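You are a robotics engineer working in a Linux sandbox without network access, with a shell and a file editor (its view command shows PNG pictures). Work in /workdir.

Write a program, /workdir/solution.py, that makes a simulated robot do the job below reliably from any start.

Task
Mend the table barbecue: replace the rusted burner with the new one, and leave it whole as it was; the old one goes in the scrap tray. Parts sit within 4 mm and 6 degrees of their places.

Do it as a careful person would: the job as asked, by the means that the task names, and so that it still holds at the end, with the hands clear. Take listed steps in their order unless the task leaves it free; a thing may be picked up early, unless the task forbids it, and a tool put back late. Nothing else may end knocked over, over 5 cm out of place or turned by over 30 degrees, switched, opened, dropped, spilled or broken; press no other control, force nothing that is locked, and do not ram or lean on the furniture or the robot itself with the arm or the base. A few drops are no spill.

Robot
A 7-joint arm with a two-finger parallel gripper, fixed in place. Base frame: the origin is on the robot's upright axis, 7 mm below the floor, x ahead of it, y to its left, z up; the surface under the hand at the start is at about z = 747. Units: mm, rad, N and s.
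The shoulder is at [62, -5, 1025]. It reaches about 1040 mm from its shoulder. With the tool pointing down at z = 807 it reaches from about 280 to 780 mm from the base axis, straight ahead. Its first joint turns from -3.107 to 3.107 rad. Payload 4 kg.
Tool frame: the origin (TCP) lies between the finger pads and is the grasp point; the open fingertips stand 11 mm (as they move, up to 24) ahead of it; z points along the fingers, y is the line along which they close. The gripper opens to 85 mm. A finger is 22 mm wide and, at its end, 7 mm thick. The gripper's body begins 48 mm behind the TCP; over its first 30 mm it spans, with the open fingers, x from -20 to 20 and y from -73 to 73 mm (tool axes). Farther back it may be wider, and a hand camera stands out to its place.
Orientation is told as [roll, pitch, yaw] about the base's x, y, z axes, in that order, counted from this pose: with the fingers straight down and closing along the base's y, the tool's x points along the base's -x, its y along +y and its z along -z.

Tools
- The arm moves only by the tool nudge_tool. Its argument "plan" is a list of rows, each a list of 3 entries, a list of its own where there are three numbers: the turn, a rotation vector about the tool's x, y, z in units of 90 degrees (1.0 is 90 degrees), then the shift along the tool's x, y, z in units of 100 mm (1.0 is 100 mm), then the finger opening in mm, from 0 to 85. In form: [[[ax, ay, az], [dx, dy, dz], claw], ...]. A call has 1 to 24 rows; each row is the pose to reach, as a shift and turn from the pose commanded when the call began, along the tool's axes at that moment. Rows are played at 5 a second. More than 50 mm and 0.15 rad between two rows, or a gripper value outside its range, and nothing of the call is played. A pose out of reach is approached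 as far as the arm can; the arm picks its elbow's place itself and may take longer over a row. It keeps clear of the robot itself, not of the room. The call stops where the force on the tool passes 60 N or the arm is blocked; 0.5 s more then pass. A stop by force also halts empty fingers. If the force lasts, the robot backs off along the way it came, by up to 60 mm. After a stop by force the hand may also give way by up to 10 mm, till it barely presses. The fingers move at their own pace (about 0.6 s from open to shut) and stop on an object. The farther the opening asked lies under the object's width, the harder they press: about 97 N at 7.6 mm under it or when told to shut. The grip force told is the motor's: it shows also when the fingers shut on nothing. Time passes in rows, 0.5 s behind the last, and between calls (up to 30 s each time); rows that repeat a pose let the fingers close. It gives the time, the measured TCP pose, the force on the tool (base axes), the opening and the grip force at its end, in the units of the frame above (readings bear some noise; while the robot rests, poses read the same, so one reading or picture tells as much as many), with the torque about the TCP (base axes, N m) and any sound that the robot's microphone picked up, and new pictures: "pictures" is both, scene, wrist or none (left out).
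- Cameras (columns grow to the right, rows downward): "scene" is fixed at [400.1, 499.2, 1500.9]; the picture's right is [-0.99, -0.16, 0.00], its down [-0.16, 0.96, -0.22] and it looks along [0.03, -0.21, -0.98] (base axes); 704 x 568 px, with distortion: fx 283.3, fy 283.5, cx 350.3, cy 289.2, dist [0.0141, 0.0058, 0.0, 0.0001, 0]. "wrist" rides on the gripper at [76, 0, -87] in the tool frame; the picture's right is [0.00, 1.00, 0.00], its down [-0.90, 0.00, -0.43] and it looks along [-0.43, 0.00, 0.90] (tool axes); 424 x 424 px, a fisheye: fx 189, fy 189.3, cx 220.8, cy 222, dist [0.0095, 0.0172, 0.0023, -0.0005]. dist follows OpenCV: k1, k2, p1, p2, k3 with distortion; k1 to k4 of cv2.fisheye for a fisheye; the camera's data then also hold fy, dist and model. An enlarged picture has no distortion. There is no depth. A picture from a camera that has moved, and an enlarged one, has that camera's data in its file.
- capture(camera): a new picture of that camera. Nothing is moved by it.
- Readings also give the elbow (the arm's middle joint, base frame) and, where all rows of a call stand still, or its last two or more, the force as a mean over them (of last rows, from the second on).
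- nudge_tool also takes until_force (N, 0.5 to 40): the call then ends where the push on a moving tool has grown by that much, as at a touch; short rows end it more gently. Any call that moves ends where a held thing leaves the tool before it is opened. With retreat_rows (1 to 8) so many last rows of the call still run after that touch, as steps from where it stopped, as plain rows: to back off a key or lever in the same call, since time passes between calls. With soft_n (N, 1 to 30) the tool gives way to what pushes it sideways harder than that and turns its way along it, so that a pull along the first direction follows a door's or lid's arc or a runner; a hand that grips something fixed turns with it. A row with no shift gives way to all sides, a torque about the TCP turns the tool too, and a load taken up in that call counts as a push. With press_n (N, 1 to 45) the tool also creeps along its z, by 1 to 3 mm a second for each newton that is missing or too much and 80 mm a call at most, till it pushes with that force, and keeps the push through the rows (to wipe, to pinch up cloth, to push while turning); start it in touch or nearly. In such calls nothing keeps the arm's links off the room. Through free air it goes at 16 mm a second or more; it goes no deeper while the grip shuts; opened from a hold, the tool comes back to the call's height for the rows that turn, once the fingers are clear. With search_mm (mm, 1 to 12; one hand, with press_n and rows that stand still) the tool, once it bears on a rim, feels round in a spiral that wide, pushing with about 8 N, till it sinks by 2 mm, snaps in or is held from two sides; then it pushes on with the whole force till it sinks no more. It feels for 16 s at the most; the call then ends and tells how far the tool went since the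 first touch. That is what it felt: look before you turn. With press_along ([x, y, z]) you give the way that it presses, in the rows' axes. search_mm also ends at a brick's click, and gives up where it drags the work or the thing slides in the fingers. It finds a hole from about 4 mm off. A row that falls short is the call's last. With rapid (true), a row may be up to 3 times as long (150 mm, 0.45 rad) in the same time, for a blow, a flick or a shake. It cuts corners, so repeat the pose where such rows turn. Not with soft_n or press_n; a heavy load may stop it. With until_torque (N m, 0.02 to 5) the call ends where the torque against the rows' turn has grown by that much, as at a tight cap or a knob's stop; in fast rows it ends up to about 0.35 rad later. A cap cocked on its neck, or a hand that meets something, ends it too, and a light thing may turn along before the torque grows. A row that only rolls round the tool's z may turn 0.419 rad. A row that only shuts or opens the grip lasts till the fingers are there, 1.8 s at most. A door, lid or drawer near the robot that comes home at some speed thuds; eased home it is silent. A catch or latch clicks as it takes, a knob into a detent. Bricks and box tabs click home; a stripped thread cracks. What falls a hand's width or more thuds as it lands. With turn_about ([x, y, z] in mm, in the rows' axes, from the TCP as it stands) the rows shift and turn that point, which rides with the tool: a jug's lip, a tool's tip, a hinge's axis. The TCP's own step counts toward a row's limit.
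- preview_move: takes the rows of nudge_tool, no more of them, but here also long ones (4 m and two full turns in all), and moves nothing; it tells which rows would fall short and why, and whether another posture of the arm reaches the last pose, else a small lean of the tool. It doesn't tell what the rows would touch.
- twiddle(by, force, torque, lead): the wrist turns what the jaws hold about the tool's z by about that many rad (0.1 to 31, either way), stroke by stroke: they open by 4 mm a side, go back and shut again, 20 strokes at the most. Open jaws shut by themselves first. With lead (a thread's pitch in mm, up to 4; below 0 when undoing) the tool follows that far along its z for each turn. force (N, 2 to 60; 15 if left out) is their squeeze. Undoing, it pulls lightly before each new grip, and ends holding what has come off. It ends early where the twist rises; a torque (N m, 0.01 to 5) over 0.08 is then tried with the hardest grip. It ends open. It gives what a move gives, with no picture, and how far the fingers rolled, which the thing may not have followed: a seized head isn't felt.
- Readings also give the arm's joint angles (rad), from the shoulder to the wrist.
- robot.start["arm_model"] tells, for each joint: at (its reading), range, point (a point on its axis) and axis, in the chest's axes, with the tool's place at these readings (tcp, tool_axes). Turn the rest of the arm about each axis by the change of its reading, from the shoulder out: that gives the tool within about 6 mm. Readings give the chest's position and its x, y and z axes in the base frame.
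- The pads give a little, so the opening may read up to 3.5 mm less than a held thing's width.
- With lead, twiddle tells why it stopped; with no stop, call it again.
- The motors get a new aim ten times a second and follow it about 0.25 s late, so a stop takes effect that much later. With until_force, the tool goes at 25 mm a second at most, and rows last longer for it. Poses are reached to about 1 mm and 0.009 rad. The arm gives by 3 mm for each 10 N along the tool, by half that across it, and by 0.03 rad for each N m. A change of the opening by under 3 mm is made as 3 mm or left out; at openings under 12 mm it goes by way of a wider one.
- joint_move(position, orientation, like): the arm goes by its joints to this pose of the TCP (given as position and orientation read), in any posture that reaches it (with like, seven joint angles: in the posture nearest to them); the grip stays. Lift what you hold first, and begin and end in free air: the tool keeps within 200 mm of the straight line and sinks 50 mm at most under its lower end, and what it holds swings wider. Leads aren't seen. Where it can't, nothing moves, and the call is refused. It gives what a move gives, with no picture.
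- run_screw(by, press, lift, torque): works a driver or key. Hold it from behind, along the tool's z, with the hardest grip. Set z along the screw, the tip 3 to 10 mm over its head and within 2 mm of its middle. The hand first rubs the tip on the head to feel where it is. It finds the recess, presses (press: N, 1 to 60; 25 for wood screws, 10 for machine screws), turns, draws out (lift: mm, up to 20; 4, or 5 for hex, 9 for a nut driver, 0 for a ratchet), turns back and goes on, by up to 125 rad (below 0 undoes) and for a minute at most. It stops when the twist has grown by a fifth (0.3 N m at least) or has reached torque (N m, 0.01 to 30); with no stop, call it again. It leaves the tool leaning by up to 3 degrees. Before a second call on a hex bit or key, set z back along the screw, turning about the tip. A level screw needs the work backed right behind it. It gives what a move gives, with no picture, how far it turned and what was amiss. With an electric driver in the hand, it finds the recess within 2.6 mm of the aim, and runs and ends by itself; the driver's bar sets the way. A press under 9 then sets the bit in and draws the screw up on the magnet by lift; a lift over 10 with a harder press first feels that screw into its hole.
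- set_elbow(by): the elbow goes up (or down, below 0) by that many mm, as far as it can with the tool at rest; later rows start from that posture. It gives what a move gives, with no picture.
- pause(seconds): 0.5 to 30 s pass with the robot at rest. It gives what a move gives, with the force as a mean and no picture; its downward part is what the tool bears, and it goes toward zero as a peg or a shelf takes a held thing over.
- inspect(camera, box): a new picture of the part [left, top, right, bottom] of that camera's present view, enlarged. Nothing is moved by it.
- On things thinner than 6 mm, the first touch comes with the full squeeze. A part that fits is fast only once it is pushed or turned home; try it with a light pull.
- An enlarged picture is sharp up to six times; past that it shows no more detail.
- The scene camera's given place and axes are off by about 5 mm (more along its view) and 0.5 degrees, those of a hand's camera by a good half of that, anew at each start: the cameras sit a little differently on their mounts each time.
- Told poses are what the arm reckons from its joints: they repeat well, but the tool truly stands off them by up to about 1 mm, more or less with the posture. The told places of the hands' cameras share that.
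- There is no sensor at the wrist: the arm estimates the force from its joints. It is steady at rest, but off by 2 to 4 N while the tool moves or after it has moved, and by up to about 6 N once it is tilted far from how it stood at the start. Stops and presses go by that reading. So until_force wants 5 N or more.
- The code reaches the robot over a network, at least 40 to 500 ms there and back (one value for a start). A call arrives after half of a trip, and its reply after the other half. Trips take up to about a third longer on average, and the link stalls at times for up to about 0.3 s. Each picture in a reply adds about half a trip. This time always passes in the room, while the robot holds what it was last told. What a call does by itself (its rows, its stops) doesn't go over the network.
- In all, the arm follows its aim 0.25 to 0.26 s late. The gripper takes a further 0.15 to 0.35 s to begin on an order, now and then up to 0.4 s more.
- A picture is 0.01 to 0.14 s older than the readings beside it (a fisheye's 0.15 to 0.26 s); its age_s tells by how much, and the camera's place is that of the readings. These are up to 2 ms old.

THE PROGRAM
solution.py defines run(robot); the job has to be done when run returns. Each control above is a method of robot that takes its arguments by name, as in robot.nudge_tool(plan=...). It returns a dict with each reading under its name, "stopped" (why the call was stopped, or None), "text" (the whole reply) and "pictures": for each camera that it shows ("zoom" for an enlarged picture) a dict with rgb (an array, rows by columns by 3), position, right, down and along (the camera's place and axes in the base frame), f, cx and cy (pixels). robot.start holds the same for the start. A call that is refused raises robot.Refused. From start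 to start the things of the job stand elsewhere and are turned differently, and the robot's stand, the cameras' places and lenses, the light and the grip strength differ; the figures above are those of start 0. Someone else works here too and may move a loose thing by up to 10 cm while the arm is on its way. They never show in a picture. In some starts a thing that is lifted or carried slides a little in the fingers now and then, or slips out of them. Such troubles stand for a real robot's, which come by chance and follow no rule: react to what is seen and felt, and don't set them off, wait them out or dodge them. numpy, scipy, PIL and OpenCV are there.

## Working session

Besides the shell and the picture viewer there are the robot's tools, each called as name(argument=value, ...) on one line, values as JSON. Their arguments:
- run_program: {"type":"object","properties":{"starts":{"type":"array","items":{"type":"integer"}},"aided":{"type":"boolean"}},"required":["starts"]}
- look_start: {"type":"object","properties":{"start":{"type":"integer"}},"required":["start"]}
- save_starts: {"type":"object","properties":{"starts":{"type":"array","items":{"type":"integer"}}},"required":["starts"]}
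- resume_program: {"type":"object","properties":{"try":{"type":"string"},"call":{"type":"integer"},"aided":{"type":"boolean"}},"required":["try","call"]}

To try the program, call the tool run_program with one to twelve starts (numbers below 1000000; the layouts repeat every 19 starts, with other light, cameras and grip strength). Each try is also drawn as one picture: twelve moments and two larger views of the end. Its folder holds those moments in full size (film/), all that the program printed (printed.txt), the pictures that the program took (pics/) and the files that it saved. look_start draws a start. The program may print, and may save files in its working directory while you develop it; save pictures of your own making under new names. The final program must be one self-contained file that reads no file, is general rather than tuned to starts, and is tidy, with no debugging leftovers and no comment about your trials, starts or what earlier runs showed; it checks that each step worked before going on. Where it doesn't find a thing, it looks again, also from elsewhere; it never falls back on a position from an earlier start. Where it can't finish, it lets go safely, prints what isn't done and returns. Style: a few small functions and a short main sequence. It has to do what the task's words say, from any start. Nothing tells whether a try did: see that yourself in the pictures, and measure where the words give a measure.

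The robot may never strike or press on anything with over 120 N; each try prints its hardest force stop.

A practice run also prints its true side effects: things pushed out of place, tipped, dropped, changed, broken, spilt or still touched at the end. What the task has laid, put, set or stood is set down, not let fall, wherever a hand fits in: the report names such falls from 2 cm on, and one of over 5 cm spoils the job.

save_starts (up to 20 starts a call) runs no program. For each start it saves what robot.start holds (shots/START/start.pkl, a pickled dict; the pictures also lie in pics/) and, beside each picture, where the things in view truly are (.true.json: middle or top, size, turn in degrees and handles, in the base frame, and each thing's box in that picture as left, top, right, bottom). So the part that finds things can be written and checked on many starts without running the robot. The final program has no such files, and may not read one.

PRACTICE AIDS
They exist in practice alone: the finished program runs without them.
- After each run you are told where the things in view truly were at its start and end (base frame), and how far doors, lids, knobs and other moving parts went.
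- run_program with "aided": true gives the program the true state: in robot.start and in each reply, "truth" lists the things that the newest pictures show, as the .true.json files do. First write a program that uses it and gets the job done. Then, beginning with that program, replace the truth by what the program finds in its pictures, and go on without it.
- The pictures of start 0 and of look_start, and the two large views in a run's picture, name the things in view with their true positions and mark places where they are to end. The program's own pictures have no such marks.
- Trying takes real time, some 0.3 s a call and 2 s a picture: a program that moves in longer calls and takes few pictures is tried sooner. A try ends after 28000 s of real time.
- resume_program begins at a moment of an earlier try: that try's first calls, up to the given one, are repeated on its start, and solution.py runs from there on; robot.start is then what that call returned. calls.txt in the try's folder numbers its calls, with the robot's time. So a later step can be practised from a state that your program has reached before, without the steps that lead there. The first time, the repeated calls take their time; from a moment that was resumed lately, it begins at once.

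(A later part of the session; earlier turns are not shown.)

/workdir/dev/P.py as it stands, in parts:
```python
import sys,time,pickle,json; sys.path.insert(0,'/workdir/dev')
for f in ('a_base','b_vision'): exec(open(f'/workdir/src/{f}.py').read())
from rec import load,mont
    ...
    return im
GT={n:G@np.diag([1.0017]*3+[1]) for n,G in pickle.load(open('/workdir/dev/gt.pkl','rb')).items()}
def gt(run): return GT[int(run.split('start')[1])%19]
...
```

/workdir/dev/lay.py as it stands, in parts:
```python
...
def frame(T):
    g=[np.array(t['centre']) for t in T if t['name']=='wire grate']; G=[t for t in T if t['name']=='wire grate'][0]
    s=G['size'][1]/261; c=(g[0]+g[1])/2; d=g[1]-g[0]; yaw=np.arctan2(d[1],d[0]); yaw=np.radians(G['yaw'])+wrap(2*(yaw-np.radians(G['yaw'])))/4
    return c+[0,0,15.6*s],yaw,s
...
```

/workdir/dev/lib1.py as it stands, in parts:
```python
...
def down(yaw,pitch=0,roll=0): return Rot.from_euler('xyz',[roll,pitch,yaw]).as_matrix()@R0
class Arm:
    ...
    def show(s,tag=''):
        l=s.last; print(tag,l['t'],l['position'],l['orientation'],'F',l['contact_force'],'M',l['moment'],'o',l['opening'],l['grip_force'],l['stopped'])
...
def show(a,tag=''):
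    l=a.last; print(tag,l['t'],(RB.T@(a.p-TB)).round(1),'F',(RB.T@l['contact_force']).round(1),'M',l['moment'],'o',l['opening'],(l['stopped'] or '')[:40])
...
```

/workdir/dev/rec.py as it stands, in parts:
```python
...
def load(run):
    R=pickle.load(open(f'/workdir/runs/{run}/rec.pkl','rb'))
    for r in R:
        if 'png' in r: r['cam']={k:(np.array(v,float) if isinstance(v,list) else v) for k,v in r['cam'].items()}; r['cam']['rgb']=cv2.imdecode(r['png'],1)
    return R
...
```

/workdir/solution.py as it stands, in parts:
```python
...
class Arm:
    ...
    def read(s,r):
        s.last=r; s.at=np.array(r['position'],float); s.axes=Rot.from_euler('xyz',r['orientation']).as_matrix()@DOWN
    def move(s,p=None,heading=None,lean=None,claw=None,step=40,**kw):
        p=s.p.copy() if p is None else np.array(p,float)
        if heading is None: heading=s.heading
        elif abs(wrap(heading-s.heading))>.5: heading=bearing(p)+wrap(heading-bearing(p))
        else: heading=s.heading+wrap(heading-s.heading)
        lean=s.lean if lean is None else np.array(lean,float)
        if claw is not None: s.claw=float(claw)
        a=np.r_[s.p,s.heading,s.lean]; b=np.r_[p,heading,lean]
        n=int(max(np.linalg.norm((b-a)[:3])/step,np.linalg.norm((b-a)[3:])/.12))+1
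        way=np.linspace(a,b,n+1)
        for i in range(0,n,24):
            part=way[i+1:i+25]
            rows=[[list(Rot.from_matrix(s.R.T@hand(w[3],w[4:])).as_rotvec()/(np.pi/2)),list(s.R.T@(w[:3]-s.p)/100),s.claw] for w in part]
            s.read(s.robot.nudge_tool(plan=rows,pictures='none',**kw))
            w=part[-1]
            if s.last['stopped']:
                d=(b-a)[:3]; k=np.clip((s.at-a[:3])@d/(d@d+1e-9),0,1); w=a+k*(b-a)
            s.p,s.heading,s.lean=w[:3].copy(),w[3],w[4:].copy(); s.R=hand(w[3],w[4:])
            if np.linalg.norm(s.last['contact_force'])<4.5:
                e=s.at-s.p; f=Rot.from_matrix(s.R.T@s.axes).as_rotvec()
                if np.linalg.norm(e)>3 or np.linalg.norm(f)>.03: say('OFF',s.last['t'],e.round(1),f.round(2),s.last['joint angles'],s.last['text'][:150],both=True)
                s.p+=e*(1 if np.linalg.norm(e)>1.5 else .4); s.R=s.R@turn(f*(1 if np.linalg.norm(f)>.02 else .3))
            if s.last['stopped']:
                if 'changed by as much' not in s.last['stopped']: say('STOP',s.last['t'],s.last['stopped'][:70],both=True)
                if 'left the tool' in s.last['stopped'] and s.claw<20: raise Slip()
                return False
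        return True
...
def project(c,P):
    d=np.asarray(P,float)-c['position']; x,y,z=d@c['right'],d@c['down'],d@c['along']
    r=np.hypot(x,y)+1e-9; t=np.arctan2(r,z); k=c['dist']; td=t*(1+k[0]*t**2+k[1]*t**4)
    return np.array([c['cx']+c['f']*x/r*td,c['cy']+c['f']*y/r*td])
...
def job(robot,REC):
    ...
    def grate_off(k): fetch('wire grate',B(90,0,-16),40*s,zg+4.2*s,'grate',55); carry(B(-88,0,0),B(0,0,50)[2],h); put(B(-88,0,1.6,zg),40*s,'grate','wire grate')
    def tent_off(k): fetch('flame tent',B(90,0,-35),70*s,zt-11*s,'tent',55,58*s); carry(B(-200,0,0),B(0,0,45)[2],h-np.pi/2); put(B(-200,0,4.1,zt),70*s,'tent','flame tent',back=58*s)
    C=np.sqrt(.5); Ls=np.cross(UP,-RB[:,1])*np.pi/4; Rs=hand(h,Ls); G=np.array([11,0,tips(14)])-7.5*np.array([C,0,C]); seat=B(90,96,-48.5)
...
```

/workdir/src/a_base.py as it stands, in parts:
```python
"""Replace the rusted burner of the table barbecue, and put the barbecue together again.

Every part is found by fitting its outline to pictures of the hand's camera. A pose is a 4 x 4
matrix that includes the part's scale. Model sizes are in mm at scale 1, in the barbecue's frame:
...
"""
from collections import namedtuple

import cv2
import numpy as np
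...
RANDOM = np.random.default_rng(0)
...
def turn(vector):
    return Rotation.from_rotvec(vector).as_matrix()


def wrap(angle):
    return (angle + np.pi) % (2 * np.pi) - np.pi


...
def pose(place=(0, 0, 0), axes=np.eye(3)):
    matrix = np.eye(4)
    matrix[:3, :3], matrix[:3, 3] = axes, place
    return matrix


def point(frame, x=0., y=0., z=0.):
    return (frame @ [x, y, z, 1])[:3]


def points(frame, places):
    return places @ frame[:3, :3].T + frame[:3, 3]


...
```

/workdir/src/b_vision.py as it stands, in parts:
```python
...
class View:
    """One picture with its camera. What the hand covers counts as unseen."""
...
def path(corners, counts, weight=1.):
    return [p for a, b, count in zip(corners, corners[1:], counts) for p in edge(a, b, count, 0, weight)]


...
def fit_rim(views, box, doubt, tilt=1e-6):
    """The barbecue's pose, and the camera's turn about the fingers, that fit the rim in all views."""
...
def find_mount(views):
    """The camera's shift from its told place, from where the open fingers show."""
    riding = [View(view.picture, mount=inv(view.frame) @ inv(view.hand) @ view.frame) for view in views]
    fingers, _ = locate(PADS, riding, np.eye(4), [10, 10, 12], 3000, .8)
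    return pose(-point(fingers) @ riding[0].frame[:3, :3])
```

View /workdir/pics/a.png

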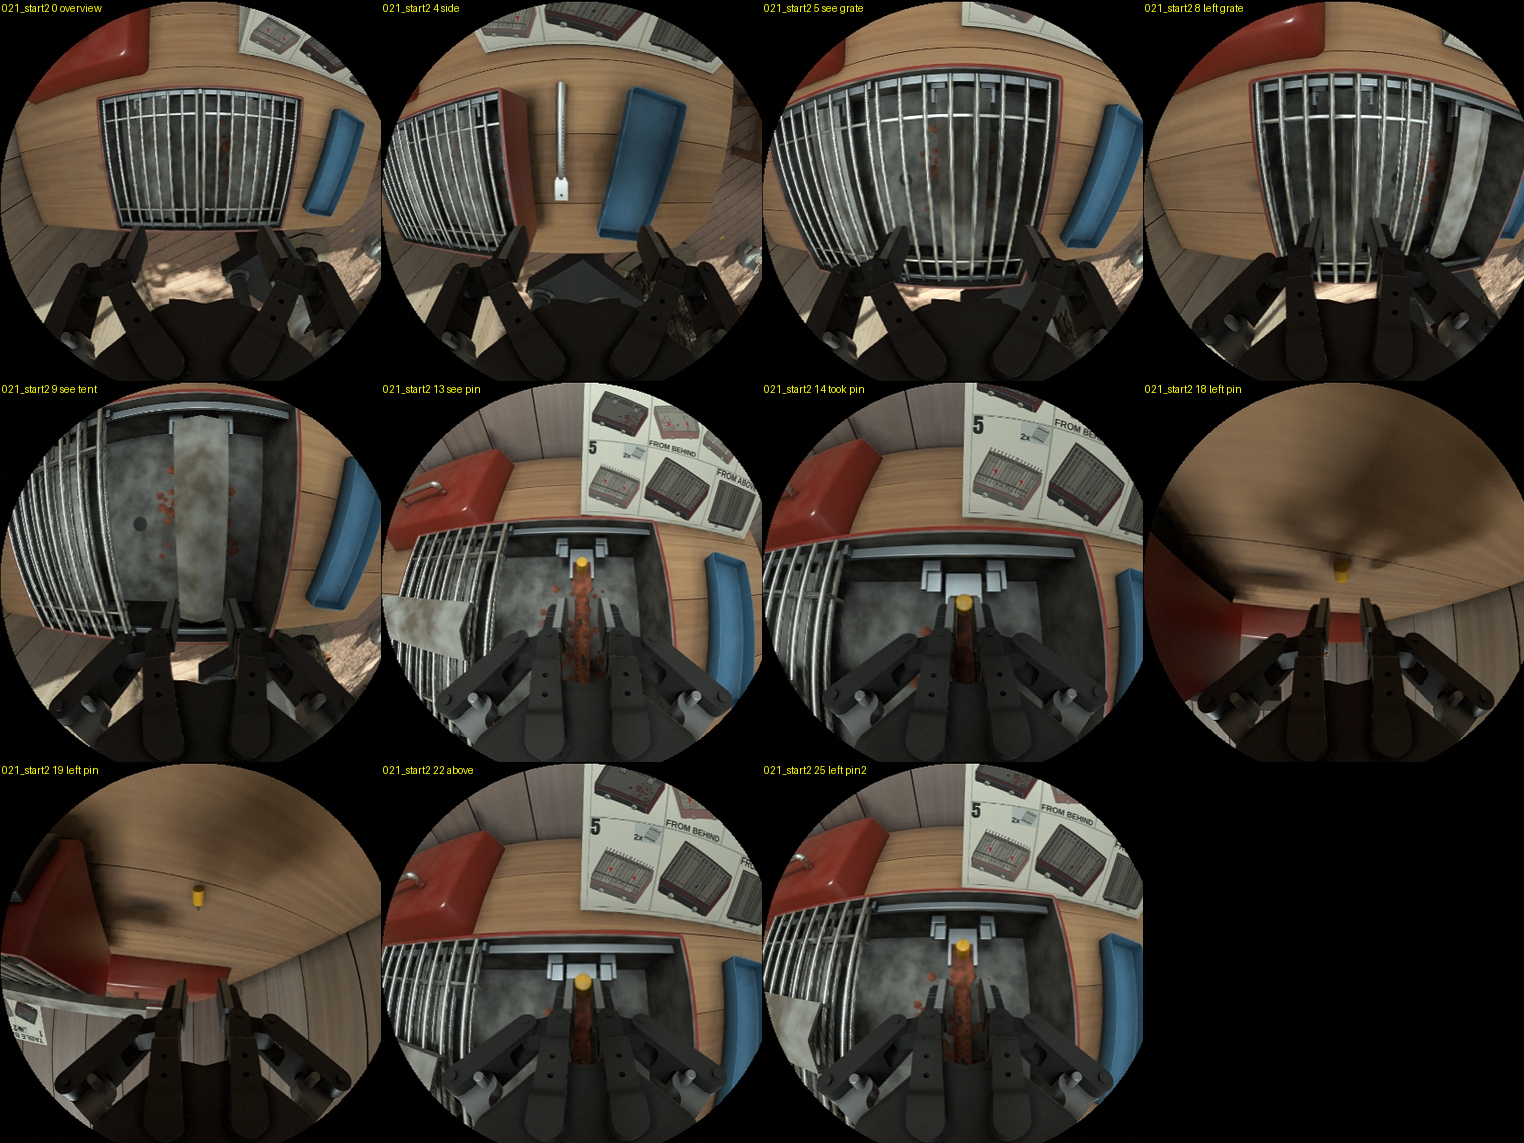

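```bash
cd /workdir && python3 - <<'EOF'
import re
s=open('src/a_base.py').read()
s=s.replace('''def point(frame, x=0., y=0., z=0.):''','''def rigid(frame):
    return pose(frame[:3, 3], frame[:3, :3] / norm(frame[:3, :3], axis=0))


def raised(frame, height):
    return pose(Z * max(height - frame[2, 3], 0)) @ frame


def distance(a, b):
    return norm(a[:3, 3] - b[:3, 3])


def point(frame, x=0., y=0., z=0.):''')
s=s.replace("from collections import namedtuple\n","from collections import namedtuple\nfrom itertools import product\n")
open('src/a_base.py','w').write(s)
EOF
cat > src/c_arm.py <<'EOF'


# ---------------------------------------------------------------- the arm

DOWN = np.diag([-1., 1, -1])
SHOULDER = np.array([60., 0, 1025])
UPPER_ARM, FOREARM, WRIST = 421, 314, 310
LIMITS = np.array([2.95, 2.1, 2.95, 2.5, 2.95, 1.95, 2.98])


class Mishap(Exception):
    """A step went wrong; it may be tried again."""


def facing(heading, lean=(0, 0, 0)):
    """The axes of a hand that points down with its camera toward that heading, and is then leant."""
    return turn(lean) @ turn(Z * (heading + np.pi)) @ DOWN


def coordinates(hand):
    """A hand's pose as place (3), lean (3) and heading."""
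    across = np.cross(hand[:3, 2], Z)
    lean = across / (norm(across) + 1e-9) * np.arctan2(norm(across), -hand[2, 2])
    x, y, _ = turn(-lean) @ hand[:3, 0]
    return np.r_[hand[:3, 3], lean, np.arctan2(y, x)]


def unwound(row, joints):
    """The heading of these coordinates, in the full turn that the wrist is in at those joint angles."""
    near = np.arctan2(row[1], row[0] - SHOULDER[0]) + joints[4] + joints[6]
    return near + wrap(row[6] - near)


def posture(hand):
    """Joint angles that reach this pose with the elbow high, or None."""
    wrist = point(hand, z=-WRIST) - SHOULDER
    reach = norm(wrist)
    if not 255 < reach < 703:
        return None
    line = wrist / reach
    rise = np.arccos((UPPER_ARM ** 2 + reach ** 2 - FOREARM ** 2) / (2 * UPPER_ARM * reach))
    highest = turn(np.cross(line, Z) / norm(line[:2]) * rise) @ line
    for swing in sorted(np.linspace(-1.2, 1.2, 13), key=lambda swing: abs(swing - .6 * (hand[2, 2] > -.8))):
        elbow = turn(line * swing) @ highest
        side = np.sign(elbow[:2] @ wrist[:2])
        first = np.arctan2(elbow[1] * side, elbow[0] * side), np.arccos(elbow[2]) * side
        x, y, z = Rotation.from_euler("ZY", first).inv().apply(wrist - UPPER_ARM * elbow)
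        second = np.arctan2(y, x), np.arccos(z / FOREARM)
        forearm = Rotation.from_euler("ZY", first) * Rotation.from_euler("ZY", second)
        a, b, c = (forearm.inv() * Rotation.from_matrix(hand[:3, :3])).as_euler("ZYZ")
        joints = np.array([*first, -second[0], second[1], -a, b, wrap(np.pi - c)])
        if all(abs(joints) < LIMITS):
            return joints
    return None


def within_reach(hand):
    """This pose, drawn toward the middle of the arm's reach as far as need be."""
    out = (point(hand, z=-WRIST) - SHOULDER) * [1, 1, 0]
    nearer = (pose(out * (420 / norm(out) - 1) * share) @ hand for share in np.linspace(0, 1, 40))
    return next((near for near in nearer if posture(near) is not None), hand)


def tips(opening):
    """How far the fingertips stand ahead of the TCP."""
    return np.sqrt(57.15 ** 2 - (opening / 2 - 6) ** 2) - 33


def hull(opening):
    """Points on the outside of the hand and its camera."""
    depths, marks = np.arange(0, 300, 6), [0, 6, 54, 85, 100, 125]
    thick = np.interp(depths, marks, [11, 11, 20, 22, 38, 50])
    wide = np.interp(depths, marks, [opening / 2 + 7, opening / 2 + 13, 50, 69, 69, 52])
    return np.vstack([np.c_[a * thick, b * wide, tips(opening) - depths] for a, b in product((-1, 0, 1), (-1, 1))]
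                     + list(product((65, 100), (-30, 30), (-88, -122))))


class Arm:
    """Moves to poses in the base frame. `at` is where the hand is, `aim` where it was sent."""

    def __init__(self, robot):
        self.robot, self.claw = robot, 85.
        self.note(robot.start)
        self.aim = self.at

    def note(self, reply):
        self.reply = reply
        self.at = pose(reply["position"], Rotation.from_euler("xyz", reply["orientation"]).as_matrix() @ DOWN)

    def play(self, way, **options):
        """Go through up to 24 poses; tell whether the hand got to the end unstopped."""
        plan = [[(Rotation.from_matrix(row[:3, :3]).as_rotvec() * 2 / np.pi).tolist(), (point(row) / 100).tolist(),
                 self.claw] for row in inv(self.aim) @ way]
        self.note(self.robot.nudge_tool(plan=plan, pictures="none", **options))
        stopped = self.reply["stopped"]
        sent, got = coordinates(way[-1]), coordinates(self.at)
        lag = np.r_[(got - sent)[:6], wrap(got[6] - sent[6])]
        if stopped or "press_n" in options:
            sent += lag
        elif norm(self.reply["contact_force"]) < 8:
            sent += lag * (1 if norm(lag[:3]) > 1.5 or norm(lag[3:]) > .02 else .4)
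        self.aim = pose(sent[:3], facing(sent[6], sent[3:6]))
        if stopped and "left the tool" in stopped and self.claw == 0:
            raise Mishap("the part slipped out")
        return not stopped and norm(lag[:3]) < 15

    def move(self, goal, step=35, **options):
        """Go straight to the goal. A big turn takes the way round that the wrist has room for."""
        start, end = coordinates(self.aim), coordinates(goal)
        start[6] = unwound(start, self.reply["joint angles"])
        joints = posture(goal) if abs(wrap(end[6] - start[6])) > .6 else None
        end[6] = start[6] + wrap(end[6] - start[6]) if joints is None else unwound(end, joints)
        count = int(max(norm((end - start)[:3]) / step, norm((end - start)[3:]) / .11)) + 1
        way = np.array([pose(row[:3], facing(row[6], row[3:6])) for row in np.linspace(start, end, count + 1)[1:]])
        return all(self.play(way[i:i + 24], **options) for i in range(0, count, 24))

    def swing(self, goal):
        """Go to the goal by the joints, which also brings the elbow up."""
        joints = posture(goal)
        try:
            self.note(self.robot.joint_move(position=point(goal).tolist(), like=joints.tolist(), orientation=Rotation.
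                                            from_matrix(goal[:3, :3] @ DOWN).as_euler("xyz").tolist()))
            self.aim = self.at
        except self.robot.Refused:
            self.move(goal)

    def grip(self, opening):
        if opening != self.claw:
            self.claw = float(opening)
            self.play(self.aim[None])

    def wiggle(self, pivot, force):
        """Twist to and fro about an upright line while pushing down, or with a force under 0 pulling up."""
        twists = [pose(pivot, turn(Z * angle)) @ pose(-pivot) for angle in [.13, 0, -.13, 0] * 5 + [0, 0]]
        self.play(twists @ self.aim, press_n=abs(force), press_along=(-np.sign(force) * self.aim[2, :3]).tolist())
EOF
cat > src/d_job.py <<'EOF'


# ---------------------------------------------------------------- the parts

TABLE, FLOOR, BAY = -128.6, -95, 89.9
CLEAR = 62
UPRIGHT = facing(np.pi / 2)
HALF_TURN = pose(axes=turn(Z * np.pi))
TUBE_ROUTE = ((0, 8.65, 33), (0, 19.65, 18), (0, 19.65, 0))

# width, opening: across the grip, and of the fingers on their way there. depth: of the fingertips under the origin.
# rest: height of the origin when the part lies. seat, route: its place from the bay's middle, and the way in to that.
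# sure, fair: scores of a fit that needs no further search, and of one that counts as a sighting.
Part = namedtuple("Part", "name shape width opening depth rest seat route sure fair")
GRATE = Part("grate", GRID, 28.9, 40, 8, 6.8, (0, 0, -11.4), ((0, 0, 20),), .45, .3)
TENT = Part("flame tent", ROOF, 56.4, 68, -1, 0, (0, 0, -46.3), ((0, 0, 42), (0, 0, 14)), .35, .2)
OLD = Part("rusted burner", RUST, 19, 32, 8, 9.5, (0, -8.65, -68.6), TUBE_ROUTE, .5, .3)
NEW = Part("new burner", STEEL, 19, 29, 7.5, 9.5, (0, -8.65, -68.6), TUBE_ROUTE, .36, .24)
PIN = Part("pin", PEG, 14, 24, 6, 7, (0, 96, -54), ((0, 0, 24),), .5, .35)

SURVEY = [pose((20, -74, 121), facing(np.pi / 2, (.4, 0, 0))), pose((93, -19, 120), facing(2.87, (.1, .4, 0))),
          pose((-53, -19, 120), facing(.27, (.1, -.4, 0))), pose((280, 0, 110), UPRIGHT), pose((BAY, 0, 55), UPRIGHT)]
SEARCHES = [((12, 12, 8, .08, .05, .15), 3000), ((110, 110, 4, .03, .03, .7), 20000),
            ((110, 110, 4, .03, .03, np.pi), 30000), ((70, 70, 50, .4, .3, .7), 20000)]
ELSEWHERE = [(0, 0), (0, 30), (110, 0), (-110, 0), (0, -100), (0, 100), (0, 0)]
NUDGES = [(0, 0), (0, 0), (0, 1.5), (0, -1.5), (1.5, 0), (-1.5, 0), (0, 3), (0, -3)]


def misfit(part, a, b):
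    """How far any point of the part lies apart between two poses."""
    places = part.shape.probes[:, :3]
    return norm(points(a, places) - points(b, places), axis=1).max()


def over_bay(at, middle):
    return abs(at[0, 3] - middle) < BAY and abs(at[1, 3]) < 132 and at[2, 3] < 0


# ---------------------------------------------------------------- the job

class Job:
    """Looks and moves in the barbecue's frame. A step returns True once it is done."""

    def __init__(self, robot):
        self.robot, self.arm = robot, Arm(robot)
        self.box, self.white, self.mount = np.eye(4), None, np.eye(4)
        self.middle, self.tray = BAY, pose((390, 0, TABLE))
        self.where, self.part, self.held = {}, None, None

    @property
    def size(self):
        return norm(self.box[:3, 0])

    @property
    def hand(self):
        return rigid(inv(self.box) @ self.arm.at)

    def ground(self, x, y):
        """The height of what stands fast at these places."""
        (a, b, _, c), (d, e, _, f) = inv(self.tray)[:2]
        inset = np.minimum(56 - abs(a * x + b * y + c), 146 - abs(d * x + e * y + f))
        return np.select([(abs(x - self.middle) < 87.2) & (abs(y) < 131.7), (abs(x) < 182.3) & (abs(y) < 137),
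                          abs(inset - 2) < 5], [FLOOR, -8.5, TABLE + 35], TABLE)

    def seats(self, part):
        """The part's pose in the barbecue; the pin may be turned about its axis."""
        seat = pose(np.add(part.seat, X * self.middle))
        if part is not PIN:
            return [seat]
        return [seat @ pose(axes=turn(Z * angle) @ turn(X * np.pi / 2)) for angle in (0, -.2, .2, -.4, .4, -.6, .6)]

    def spares(self, part):
        """Places where the part can wait, and be gripped as its seat asks."""
        if part is GRATE:
            return [pose((-self.middle * .98, 0, 1.6))]
        if part is TENT:
            return [pose((-self.middle * .98, 0, 4.1), turn(Z * .44))]
        if part is PIN:
            return [pose((x, y, TABLE + 7), turn(Z * angle)) for x, y, angle in ((-302, -70, -2.8), (262, 110, np.pi))]
        return [pose((182.3 + 78 / self.size, 0, TABLE + 9.5), turn(Z * np.pi * (self.where[part][1, 1] < 0)))]

    # moving

    def move(self, goal, **options):
        return self.arm.move(rigid(self.box @ goal), **options)

    def feel(self, goal, step=3, force=6):
        """Move until something is touched; tell whether the way was free."""
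        return self.move(goal, step=step, until_force=force)

    def travel(self, goal, height=CLEAR):
        """Go up, and across to above the goal, or as near to that as the arm reaches."""
        def above(at, level):
            return within_reach(rigid(self.box @ raised(at, level)))

        if self.hand[2, 3] < height - 5 and not self.feel(raised(self.hand, height), 10, 15):
            raise Mishap("the way up is blocked")
        if self.part is None and np.trace((inv(self.hand) @ goal)[:3, :3]) < 2.6:
            self.arm.move(above(self.hand, 130))
            self.arm.swing(above(goal, 130))
        if not self.arm.move(above(goal, height)):
            raise Mishap("the arm did not get there")

    def has_room(self, part, hand):
        x, y, z = points(hand, hull(part.opening * self.size) / self.size).T
        return all(z > self.ground(x, y)) and posture(rigid(self.box @ hand)) is not None

    # looking

    def picture(self):
        picture = self.robot.capture(camera="wrist")["pictures"]["wrist"]
        return View(picture, self.white, self.mount, self.arm.reply["opening"], self.arm.at)

    def look(self):
        """A view in the barbecue's frame, which the rim in that view sets right."""
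        view = self.picture()
        self.box, _ = fit_rim([view], self.box, [2, 2, 0, .01, 0])
        view.frame = inv(self.box) @ view.frame
        return view

    def look_from(self, x, y):
        self.travel(pose((x, y, CLEAR), UPRIGHT))
        return self.look()

    def search(self, part, views, guess):
        """The likeliest pose of a part that lies about, and its score."""
        def sunk(poses):
            x, y, z = np.moveaxis(poses[:, :3, :3] @ part.shape.probes[::3, :3].T + poses[:, :3, 3:], 1, 0)
            return (z < self.ground(x, y) + 3.5).mean(1)

        best, top = guess, -1
        for spread, tries in SEARCHES:
            at, score = locate(part.shape, views, guess, np.multiply(spread, [1, 1, 1, 1, part.width > 20, 1]), tries,
                               penalty=sunk)
            if score > top + .03:
                best, top = at, score
            if top > part.sure:
                break
        return (best @ HALF_TURN if part.width > 20 and best[1, 1] < 0 else best), top

    def find(self, part):
        """The part's pose, seen from close by. The search starts where it was last."""
        for shift in ELSEWHERE:
            guess = self.where[part]
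            x, y = guess[:2, 3] + shift + RANDOM.uniform(-8, 8, 2)
            views = [self.look_from(x + aside, y - 45) for aside in (70 if x > 0 else -70, 0)]
            at, score = self.search(part, views, guess)
            if score > part.fair:
                self.where[part] = at
                if norm(at[:2, 3] - (x, y)) < 60:
                    return at
        raise Mishap(f"the {part.name} is not to be seen")

    def find_tray(self):
        for shift in ELSEWHERE:
            x, y = self.tray[:2, 3] + shift
            tray, score = locate(BOWL, [self.look_from(x, y - 100)], pose(point(self.tray)),
                                 [130, 130, 0, 0, 0, 1, .15, .15], 12000, 3)
            if score > .45:
                self.tray = tray
                if norm(tray[:2, 3] - (x, y)) < 40:
                    return rigid(tray)
        raise Mishap("the scrap tray is not to be seen")

    def check_hold(self):
        """See how the part sits in the fingers now, and give its pose."""
        part, view = self.part, self.look()
        shape, spread = {PIN: (KNOB, (0, 0, 6, .15)), OLD: (RUST, (0, 15, 3, .04))}.get(
            part, (part.shape, (1, 15, 8, .2, .03, .01)))
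        at, score = locate(shape, [view], self.hand @ self.held, spread, fine=.8 if part is PIN else 1.4)
        if score < part.fair * .7:
            raise Mishap(f"the {part.name} is not in the hand as it should be")
        self.held = inv(self.hand) @ at
        return at

    # handling

    def grips(self, part):
        """Poses of the hand on the part. The first is the one for its seat, the others are makeshifts."""
        def grip(along, pitch, roll, depth):
            reach = tips(part.width * self.size) / self.size + 11 * abs(np.tan(pitch))
            return pose((0, along, 0), turn(X * pitch) @ turn(Y * roll) @ UPRIGHT) @ pose(Z * (depth - reach))

        if part is PIN:
            return [grip(along, pitch, 0, 5.8 / np.cos(pitch))
                    for along, pitch in ((3, -np.pi / 4), (0, 0), (0, -.4), (0, .4), (0, .7))]
        return [grip(along, 0, roll, part.depth - less) for roll in np.outer([0, .15, .3, .4, .5, .6], [1, -1]).flat
                for along in (0, 40, -40, -80) for less in (0, 3, 6)]

    def choose(self, part, starts, goals, grips):
        """The first start, goal and grip for which the hand has room at both ends, or None."""
        return next(((start, goal, grip) for grip, start, goal in product(grips, starts, goals)
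                     if self.has_room(part, start @ grip) and self.has_room(part, goal @ grip)), None)

    def take(self, part, at, grip):
        goal = at @ grip
        near = goal @ pose(Z * -18)
        self.arm.grip(part.opening * self.size)
        self.travel(near)
        if not (self.feel(near, 10, 10) and self.feel(goal)):
            if distance(self.hand, goal) > 5:
                raise Mishap(f"something is in the way to the {part.name}")
            self.move(pose(Z) @ self.hand)
        self.arm.grip(0)
        self.part, self.held = part, inv(grip)
        if abs(self.arm.reply["opening"] + 2 - part.width * self.size) > 3.5:
            raise Mishap(f"the fingers missed the {part.name}")
        if misfit(part, self.check_hold(), self.hand @ inv(grip)) > 14:
            raise Mishap(f"the {part.name} has moved")

    def lift_out(self):
        """Lead the held part out of the bay, backward along its way in."""
        at = self.hand @ self.held
        seat = pose(np.add(self.part.seat, X * self.middle))
        for offset in self.part.route[::-1]:
            stage = pose(offset) @ seat @ (HALF_TURN if at[1, 1] < 0 else np.eye(4))
            if stage[2, 3] > at[2, 3] - 4 and not self.feel(stage @ inv(self.held), 5, 16):
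                raise Mishap(f"the {self.part.name} catches on something")

    def carry(self, goal):
        self.travel(goal @ inv(self.held), 85 if self.part is PIN else 50)
        self.check_hold()

    def lay(self, goal):
        """Carry the held part to the goal, and set it down on what is there."""
        self.carry(goal)
        if self.feel(pose(Z * 12) @ goal @ inv(self.held), 10, 8):
            self.feel(pose(Z * -15) @ goal @ inv(self.held), 2, 5)
        self.release()
        return distance(self.where[self.last], goal) < 20

    def release(self):
        """Ease off, open, and draw the fingers away."""
        part, hand = self.part, self.hand
        self.where[part], self.part, self.last = hand @ self.held, None, part
        self.move(pose(Z * np.clip(self.arm.reply["contact_force"][2] * .3, 0, 6)) @ rigid(inv(self.box) @ self.arm.aim))
        self.arm.grip(part.opening * self.size)
        self.move(hand @ pose(Z * -18), step=6)

    def recover(self):
        """After a mishap, set down what the hand holds, or note where it fell."""
        part = self.part
        try:
            if part and self.arm.reply["opening"] > 4:
                self.feel(pose(Z * -220) @ self.hand, 4)
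                self.release()
        except Mishap:
            pass
        if self.part:
            x, y, _ = point(self.hand @ self.held)
            heading = np.arctan2(*(self.hand @ self.held)[1::-1, 0])
            level = max(self.ground(x, y) + part.rest, part.seat[2] if self.ground(x, y) == FLOOR and part is not PIN else TABLE)
            self.where[part], self.part = pose((x, y, level), turn(Z * heading)), None
            self.arm.grip(part.opening * self.size)

    def pick(self, part, at, goals, exact=False):
        """Take the part up for one of the goals, and give that. Where a seat's grip has no room, only shift the part."""
        grips = self.grips(part)
        plan = self.choose(part, [at], goals, grips[:1] if exact else grips)
        shift = None if plan else self.choose(part, [at], self.spares(part), grips)
        if not (plan or shift):
            raise Mishap(f"there is no room to grip the {part.name}")
        _, goal, grip = plan or shift
        self.take(part, at, grip)
        if over_bay(at, self.middle) and part is not PIN:
            self.lift_out()
        if shift:
            self.lay(goal)
            raise Mishap(f"the {part.name} needs a new grip")
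        return goal

    def insert(self, seat):
        """Lead the held part along its way in; where it catches, back off and try a little aside."""
        part = self.part
        stages = [pose(offset) @ seat for offset in part.route]
        way = -np.array(part.route[-1]) / norm(part.route[-1])
        self.carry(stages[0])
        self.feel(stages[0] @ inv(self.held), 8, 8)
        self.check_hold()
        for aside, along in NUDGES:
            nudge = pose(aside * X + along * np.cross(X, way))
            start = min(stages, key=lambda stage: distance(stage, self.hand @ self.held) + 99 * (
                stage[2, 3] < (self.hand @ self.held)[2, 3] - 2))
            ahead = [stage for stage in stages if stage[2, 3] <= start[2, 3]] + [pose(way * 1.5) @ seat]
            self.move(nudge @ start @ inv(self.held), step=6)
            all(self.feel(nudge @ stage @ inv(self.held), 3, 7) for stage in ahead[1:])
            if part is PIN and self.work_pin(18) < 5 or part is not PIN and misfit(part, self.check_hold(), seat) < 3.5:
                return True
        return False

    def work_pin(self, force):
        """Wiggle the held pin in or out as far as it goes; give its height over its seat."""
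        def height():
            return (self.hand @ self.held)[2, 3] - PIN.seat[2]

        for _ in range(10):
            before = height()
            self.arm.wiggle(point(self.arm.at @ pose(point(self.held) * self.size)), force)
            if height() > before - .4 if force > 0 else height() > 19:
                break
        return height()

    # steps

    def survey(self):
        """Find the barbecue, and the camera's true place on the hand."""
        scene = View(self.robot.capture(camera="scene")["pictures"]["scene"])
        box, _ = locate(FIREBOX, [scene], pose((400, 0, 872)), [400, 750, 0, 0, 0, np.pi / 2, .08], 40000, 12)
        self.box = rigid(box @ HALF_TURN if point(inv(box), *SHOULDER)[1] > 0 else box)
        self.arm.grip(85)
        self.arm.swing(within_reach(self.box @ pose((0, -8, 175), UPRIGHT)))
        view = self.picture()
        columns, rows = view.project(points(self.box, RANDOM.uniform(-1, 1, (500, 3)) * [130, 90, 0]))
        self.white = View(view.picture).rgb[np.int32(rows), np.int32(columns)].mean(0)
        views = [View(view.picture, self.white, opening=85, hand=view.hand)]
        self.box, score = locate(RIM, views, self.box, [50, 50, 20, 0, 0, .2, .1], 20000)
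        if score < .25:
            self.arm.swing(pose((450, -np.sign(self.box[1, 3]) * 250, 1100), facing(0)))
            raise Mishap("the barbecue is not to be seen")
        for hand in SURVEY:
            self.arm.move(within_reach(rigid(self.box @ hand)))
            views.append(self.picture())
        self.calibrate(views)
        self.where = {part: self.seats(part)[0] for part in (GRATE, TENT, OLD, PIN)}
        self.where[NEW] = pose((260, 0, TABLE + NEW.rest))
        return True

    def calibrate(self, views):
        def remounted():
            return [View(view.picture, self.white, self.mount, 85, view.hand) for view in views]

        self.mount = find_mount([View(view.picture, self.white, hand=view.hand) for view in views])
        self.box, _ = locate(RIM, remounted(), self.box, [15, 15, 20, 0, 0, .05, .08], 4000)
        self.box, _ = fit_rim(remounted(), self.box, [10, 10, 10, .05, .05])
        self.arm.grip(17 * self.size)
        reach = tips(17 * self.size) / self.size
        self.feel(pose((BAY, 0, reach + 3), UPRIGHT), 8, 8)
        if self.feel(pose((BAY, 0, reach - 20), UPRIGHT), 1.5):
            raise Mishap("the grate is not where it showed")
        self.box = self.box @ pose(Z * (self.hand[2, 3] - reach + 8.9))
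        self.box, turned = fit_rim(remounted(), self.box, [10, 10, 0, .05, .05], .004)
        self.mount = self.mount @ turned

    def take_off(self, part):
        return self.lay(self.pick(part, self.find(part), self.spares(part)))

    def draw_pin(self):
        seats, spares = self.seats(PIN), self.spares(PIN)[:1]
        if distance(self.where[PIN], seats[0]) > 20:
            return self.lay(self.pick(PIN, self.find(PIN), spares))
        plan = self.choose(PIN, seats, spares, self.grips(PIN)[:1])
        if not plan:
            raise Mishap("the pin is out of reach")
        seat, spare, grip = plan
        self.take(PIN, seat, grip)
        if self.work_pin(-12) < 19:
            raise Mishap("the pin does not come out")
        return self.lay(spare)

    def scrap(self):
        bed = pose(Z * (4 + OLD.rest))
        tray = self.find_tray()
        at = self.find(OLD)
        if all(abs(points(inv(self.tray) @ at, RUST.probes[:, :3])).max(0) < (54, 144, 32)):
            return True
        self.pick(OLD, at, [tray @ bed, tray @ HALF_TURN @ bed][::1 if at[1, 1] > 0 else -1])
        self.lay(self.find_tray() @ (bed if at[1, 1] > 0 else HALF_TURN @ bed))
        return False

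    def fit(self, part):
        at, seats = self.find(part), self.seats(part)
        if misfit(part, at, seats[0]) < 3.2:
            return True
        self.insert(self.pick(part, at, seats, exact=True))
        self.release()
        return False

    def fit_pin(self):
        seats = self.seats(PIN)
        if distance(self.where[PIN], seats[0]) > 20:
            if not self.insert(self.pick(PIN, self.find(PIN), seats, exact=True)):
                self.lay(self.spares(PIN)[0])
                return False
            self.release()
        return self.press_pin()

    def press_pin(self):
        """Press on the pin's head with one fingertip, and feel that it is down."""
        corner = np.array([11, 9.5, tips(12)]) / self.size
        slant = turn(X * .3) @ UPRIGHT
        corner[0] *= -1
        top = pose(point(self.seats(PIN)[0], y=13), slant) @ pose(-corner)
        self.arm.grip(12)
        self.travel(top)
        self.feel(pose(Z * 16) @ top, 10, 8)
        self.feel(pose(Z * -12) @ top, 2, 28)
        return abs(self.hand[2, 3] - top[2, 3]) < 2.5

    def attempt(self, step, *arguments):
        """Repeat a step until it is done; give None, or what went wrong last."""
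        trouble = "it does not sit as it should"
        for _ in range(8):
            try:
                if step(*arguments):
                    return None
            except Mishap as mishap:
                trouble = str(mishap)
                self.recover()
        return trouble


def run(robot):
    job = Job(robot)
    steps = [("find the barbecue", job.survey),
             ("take off the grate", job.take_off, GRATE),
             ("take out the flame tent", job.take_off, TENT),
             ("draw the pin", job.draw_pin),
             ("put the rusted burner in the scrap tray", job.scrap),
             ("fit the new burner", job.fit, NEW),
             ("pin the burner", job.fit_pin),
             ("put the flame tent back", job.fit, TENT),
             ("put the grate back", job.fit, GRATE)]
    for done, (_, *step) in enumerate(steps):
        trouble = job.attempt(*step)
        if trouble:
            print(f"Stopped, as {trouble}. Not done: " + "; ".join(name for name, *_ in steps[done:]))
            break
    job.arm.move(pose(Z * 80) @ job.arm.at, step=10, until_force=15)
EOF
cat > dev/wrap.py <<'EOF'


# ======== dev wrapper
import pickle, time, traceback
np.set_printoptions(linewidth=200, suppress=True, precision=1)
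_GT = __GT__
_LOG = open('log.txt', 'w'); _REC = []; _S = dict(job=None, truth=None, G=None, step='')
def say(*a, both=False):
    t = _S['job'].arm.reply['t'] if _S['job'] else 0
    print(f'{t:6.1f}', *a, file=_LOG, flush=True)
    if both: print(f'{t:.0f}', *a)
def six(A):
    A = rigid(A); return np.r_[A[:3, 3], np.degrees(Rotation.from_matrix(A[:3, :3]).as_rotvec())].round(1)
_NAMES = {id(v): k for k, v in list(globals().items()) if isinstance(v, Shape)}
_TRUE = {'GRID': ('wire grate', (0, 0, -4.2)), 'ROOF': ('flame tent', (0, 0, 11)), 'RUST': ('rusted burner', (0, 0, 0)), 'STEEL': ('burner', (0, 0, 0)),
         'PEG': ('burner pin', (0, -9, 0)), 'KNOB': ('burner pin', (0, -9, 0)), 'BOWL': ('scrap tray', (0, 0, 17.5))}
def _truth(name):
    G = _S['G']; out = []
    for t in _S['truth'] or []:
        if t['name'] == name and G is not None:
            c = point(inv(G), *t['centre'])
            if norm(c - [-90, -9 * (name == 'burner'), {'wire grate': -15.6, 'flame tent': -35}.get(name, -68)]) > 6 and not (name == 'burner pin' and norm(c - [-90, 96, -63]) < 6):
                out.append((c, round(float(np.degrees(wrap(np.radians(t['yaw']) - np.arctan2(G[1, 0], G[0, 0])))), 1), t['tilt']))
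    return out
_locate = locate
def locate(shape, views, guess, spread, tries=1500, fine=1.4, penalty=lambda poses: 0):
    t0 = time.process_time(); at, q = _locate(shape, views, guess, spread, tries, fine, penalty); n = _NAMES[id(shape)]; x = ''
    if n in _TRUE:
        ts = _truth(_TRUE[n][0]); c = point(at, *_TRUE[n][1])
        if ts: t = min(ts, key=lambda t: norm(t[0] - c)); x = f'ERR {(c - t[0]).round(1)} true yaw {t[1]} tilt {t[2]}'
    _REC.append(dict(kind='locate', shape=n, views=[getattr(v, 'index', None) for v in views], frames=[v.frame for v in views], guess=guess, spread=spread, at=at, score=q, step=_S['step'], true=_truth(_TRUE[n][0]) if n in _TRUE else None))
    say('   ', n, [getattr(v, 'index', None) for v in views], tries, f'{q:.2f}', six(at), x, f'{time.process_time() - t0:.1f}s')
    return at, q
_picture = Job.picture
def picture(self):
    r = self.robot.capture(camera='wrist'); c = r['pictures']['wrist']; _S['truth'] = r.get('truth')
    v = View(c, self.white, self.mount, self.arm.reply['opening'], self.arm.at); v.index = sum(x['kind'] == 'pic' for x in _REC)
    _REC.append(dict(kind='pic', tag=_S['step'], truth=r.get('truth'), hand=self.arm.at, opening=v.opening, white=self.white, mount=self.mount, box=self.box, G=_S['G'], held=self.held if self.part else None, cam={k: c[k] for k in c if k != 'rgb'}, png=cv2.imencode('.png', c['rgb'])[1]))
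    return v
Job.picture = picture
def _traced(cls, name, show):
    f = getattr(cls, name)
    def g(self, *a, **k):
        r = f(self, *a, **k); show(self, r, *a, **k); return r
    setattr(cls, name, g)
def _play(self, r, way=None, **k):
    j = _S['job']; l = self.reply; R = rigid(j.box)[:3, :3]; st = l['stopped'] or ''
    extra = [x for x in l['text'].split('\n') if x.split(':')[0] not in ('t', 'position', 'orientation', 'contact_force', 'moment', 'opening', 'grip_force', 'joint angles', 'elbow', 'chest position', 'chest axes') and 'changed by as much' not in x and x.strip()]
    say('  >', six(j.hand @ inv(pose(axes=UPRIGHT))), 'F', (R.T @ l['contact_force']).round(0), 'M', (R.T @ l['moment']).round(1), 'o', l['opening'], 'STOP' if st else '', *[f'{a}={b}' for a, b in k.items() if a in ('until_force', 'press_n')], ' '.join(extra)[:150],
        ('SHORT ' + str(l['joint angles'])) if way is not None and not st and distance(way[-1], self.at) > 4 and 'press_n' not in k else '')
    if st and 'changed by as much' not in st: say('STOP', st[:60], both=True)
_traced(Arm, 'play', _play)
_traced(Arm, 'swing', lambda s, r, g: (_play(s, r), say('  swing', np.round(s.reply['joint angles'], 2).tolist(), 'like', posture(g).round(2).tolist())))
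def _cal(j, r, views):
    if _S['G'] is not None: say('CAL', six(inv(_S['G']) @ j.box), f"{100 * (j.size / norm(_S['G'][:3, 0]) - 1):.2f}%", 'mount', six(j.mount))
_traced(Job, 'calibrate', _cal)
_traced(Job, 'release', lambda j, r: say('released'))
_attempt = Job.attempt
def attempt(self, step, *a):
    _S['job'] = self; _S['step'] = name = step.__name__ + (' ' + a[0].name if a else ''); n = [0]
    if self.robot.start.get('truth') and _S['G'] is None:
        c = np.mean([t['centre'] for t in self.robot.start['truth'] if t['name'] == 'wire grate'], 0); _S['G'] = min((np.array(g) for g in _GT), key=lambda g: norm(g[:2, 3] - c[:2]))
        say('gt off', (point(inv(_S['G']), *c) - [0, 0, -15.6]).round(1))
    def traced(*a):
        n[0] += 1; say('STEP', name, n[0])
        try: return step(*a)
        except Mishap as m: say('MISHAP', name, ':', m, both=True); raise
    r = _attempt(self, traced, *a)
    if n[0] > (2 if name.startswith(('fit ', 'scrap')) else 1): say(name, 'x', n[0], both=True)
    return r
Job.attempt = attempt
_run = run
def run(robot):
    try:
        _run(robot)
        j = _S['job']
        if _S['G'] is not None:
            j.arm.move(within_reach(rigid(j.box @ pose((160, -30, 170), UPRIGHT)))); j.picture()
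            say('END', *[f"{n.split()[-1]}{t[0].round(0).astype(int)}{t[1]:.0f}/{t[2]}" for n in ('wire grate', 'flame tent', 'burner', 'burner pin', 'rusted burner', 'scrap tray') for t in _truth(n)], both=True)
    finally: pickle.dump(_REC, open('rec.pkl', 'wb'))
EOF
cat > dev/build.py <<'EOF'
import sys,pickle,numpy as np
s=''.join(open(f'/workdir/src/{f}.py').read() for f in ('a_base','b_vision','c_arm','d_job'))
if len(sys.argv)>1:
    GT=[(G@np.diag([1.0017]*3+[1])).round(5).tolist() for G in pickle.load(open('/workdir/dev/gt.pkl','rb')).values()]
    s+=open('/workdir/dev/wrap.py').read().replace('__GT__',repr(GT))
open('/workdir/solution.py','w').write(s); compile(s,'s','exec'); print(len(s.split('\n')),'lines')
EOF
python3 dev/build.py dev
cat > dev/t4.py <<'EOF'
import sys,pickle,time; sys.path.insert(0,'/workdir/dev')
for f in ('a_base','b_vision','c_arm','d_job'): exec(open(f'/workdir/src/{f}.py').read())
np.set_printoptions(linewidth=200,suppress=True,precision=2)
GT={n:G@np.diag([1.0017]*3+[1]) for n,G in pickle.load(open('/workdir/dev/gt.pkl','rb')).items()}
class R: pass
for n in range(19):
    r=R(); r.start=pickle.load(open(f'/workdir/shots/{n}/start.pkl','rb')); j=Job(r); j.box=GT[n]; j.where[NEW]=np.eye(4)
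    box,q=locate(FIREBOX,[View(r.start['pictures']['scene'])],pose((400,0,872)),[400,750,0,0,0,np.pi/2,.08],40000,12)
    box=box@HALF_TURN if point(inv(box),*SHOULDER)[1]>0 else box; D=inv(GT[n])@box
    out=[]
    for part in GRATE,TENT,NEW,PIN:
        g=j.grips(part)[:1]; p=j.choose(part,j.seats(part),j.spares(part),g)
        out.append(None if p is None else ([i for i,s in enumerate(j.seats(part)) if np.allclose(s,p[0])][0],[j.has_room(part,s@g[0]) for s in j.spares(part)]))
    print(n,D[:2,3].round(),round(np.degrees(np.arctan2(D[1,0],D[0,0]))),round(norm(D[:3,0]),2),round(q,2),point(inv(GT[n]),*SHOULDER).round(),out)
EOF
python3 dev/t4.py
```

```text
988 lines
0 [-0. -7.] 0 1.02 0.79 [ 261. -558.  174.] [(0, [True]), (0, [True]), (0, [True]), (0, [True, True])]
1 [-5. -5.] 0 1.02 0.97 [ 260. -556.  152.] [(0, [True]), (0, [True]), (0, [True]), (0, [True, True])]
2 [16.  1.] -2 1.02 0.81 [ 357. -497.  180.] [(0, [True]), (0, [True]), (0, [True]), (0, [True, True])]
3 [-6. -5.] 1 1.03 0.82 [ 268. -554.  149.] [(0, [True]), (0, [True]), (0, [True]), (0, [True, True])]
4 [-1. -0.] 0 1.03 0.94 [ 168. -585.  164.] [(0, [True]), (0, [True]), (0, [True]), (0, [True, True])]
5 [-0. -0.] 0 1.03 0.87 [ 328. -465.  148.] [(0, [True]), (0, [True]), (0, [True]), (0, [True, True])]
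6 [1. 6.] 0 1.04 0.89 [ 297. -368.  147.] [(0, [True]), (0, [True]), (0, [True]), (0, [True, True])]
7 [13. -3.] 0 1.05 0.87 [ 226. -388.  153.] [(0, [True]), (0, [True]), (0, [True]), (0, [True, True])]
8 [ 0. -1.] 1 1.02 0.95 [ 205. -531.  151.] [(0, [True]), (0, [True]), (0, [True]), (0, [True, True])]
9 [11. -0.] 0 1.03 0.93 [ 196. -537.  139.] [(0, [True]), (0, [True]), (0, [True]), (0, [True, True])]
10 [4. 2.] 0 1.07 0.62 [ 157. -379.  152.] [(0, [True]), (0, [True]), (0, [True]), (1, [True, True])]
11 [-0.  5.] 0 1.0 0.96 [ 199. -553.  168.] [(0, [True]), (0, [True]), (0, [True]), (0, [True, True])]
12 [ 1. -1.] 0 1.04 0.78 [ 253. -428.  161.] [(0, [True]), (0, [True]), (0, [True]), (0, [True, True])]
13 [-0. -2.] 1 0.98 0.88 [ 273. -614.  179.] [(0, [True]), (0, [True]), (0, [True]), (0, [True, True])]
14 [ 6. -9.] -1 1.05 0.82 [ 184. -331.  131.] [(0, [True]), (0, [True]), (0, [True]), (1, [True, False])]
15 [16. -6.] 0 1.05 0.8 [ 166. -561.  159.] [(0, [True]), (0, [True]), (0, [True]), (0, [True, True])]
16 [ 0. -5.] 0 1.03 0.91 [ 203. -478.  162.] [(0, [True]), (0, [True]), (0, [True]), (0, [True, True])]
17 [12. -7.] -1 1.07 0.7 [ 110. -420.  160.] [(0, [True]), (0, [True]), (0, [True]), (0, [True, True])]
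18 [-9. -1.] -1 1.0 0.85 [ 288. -388.  172.] [(0, [True]), (0, [True]), (0, [True]), (0, [True, False])]
```

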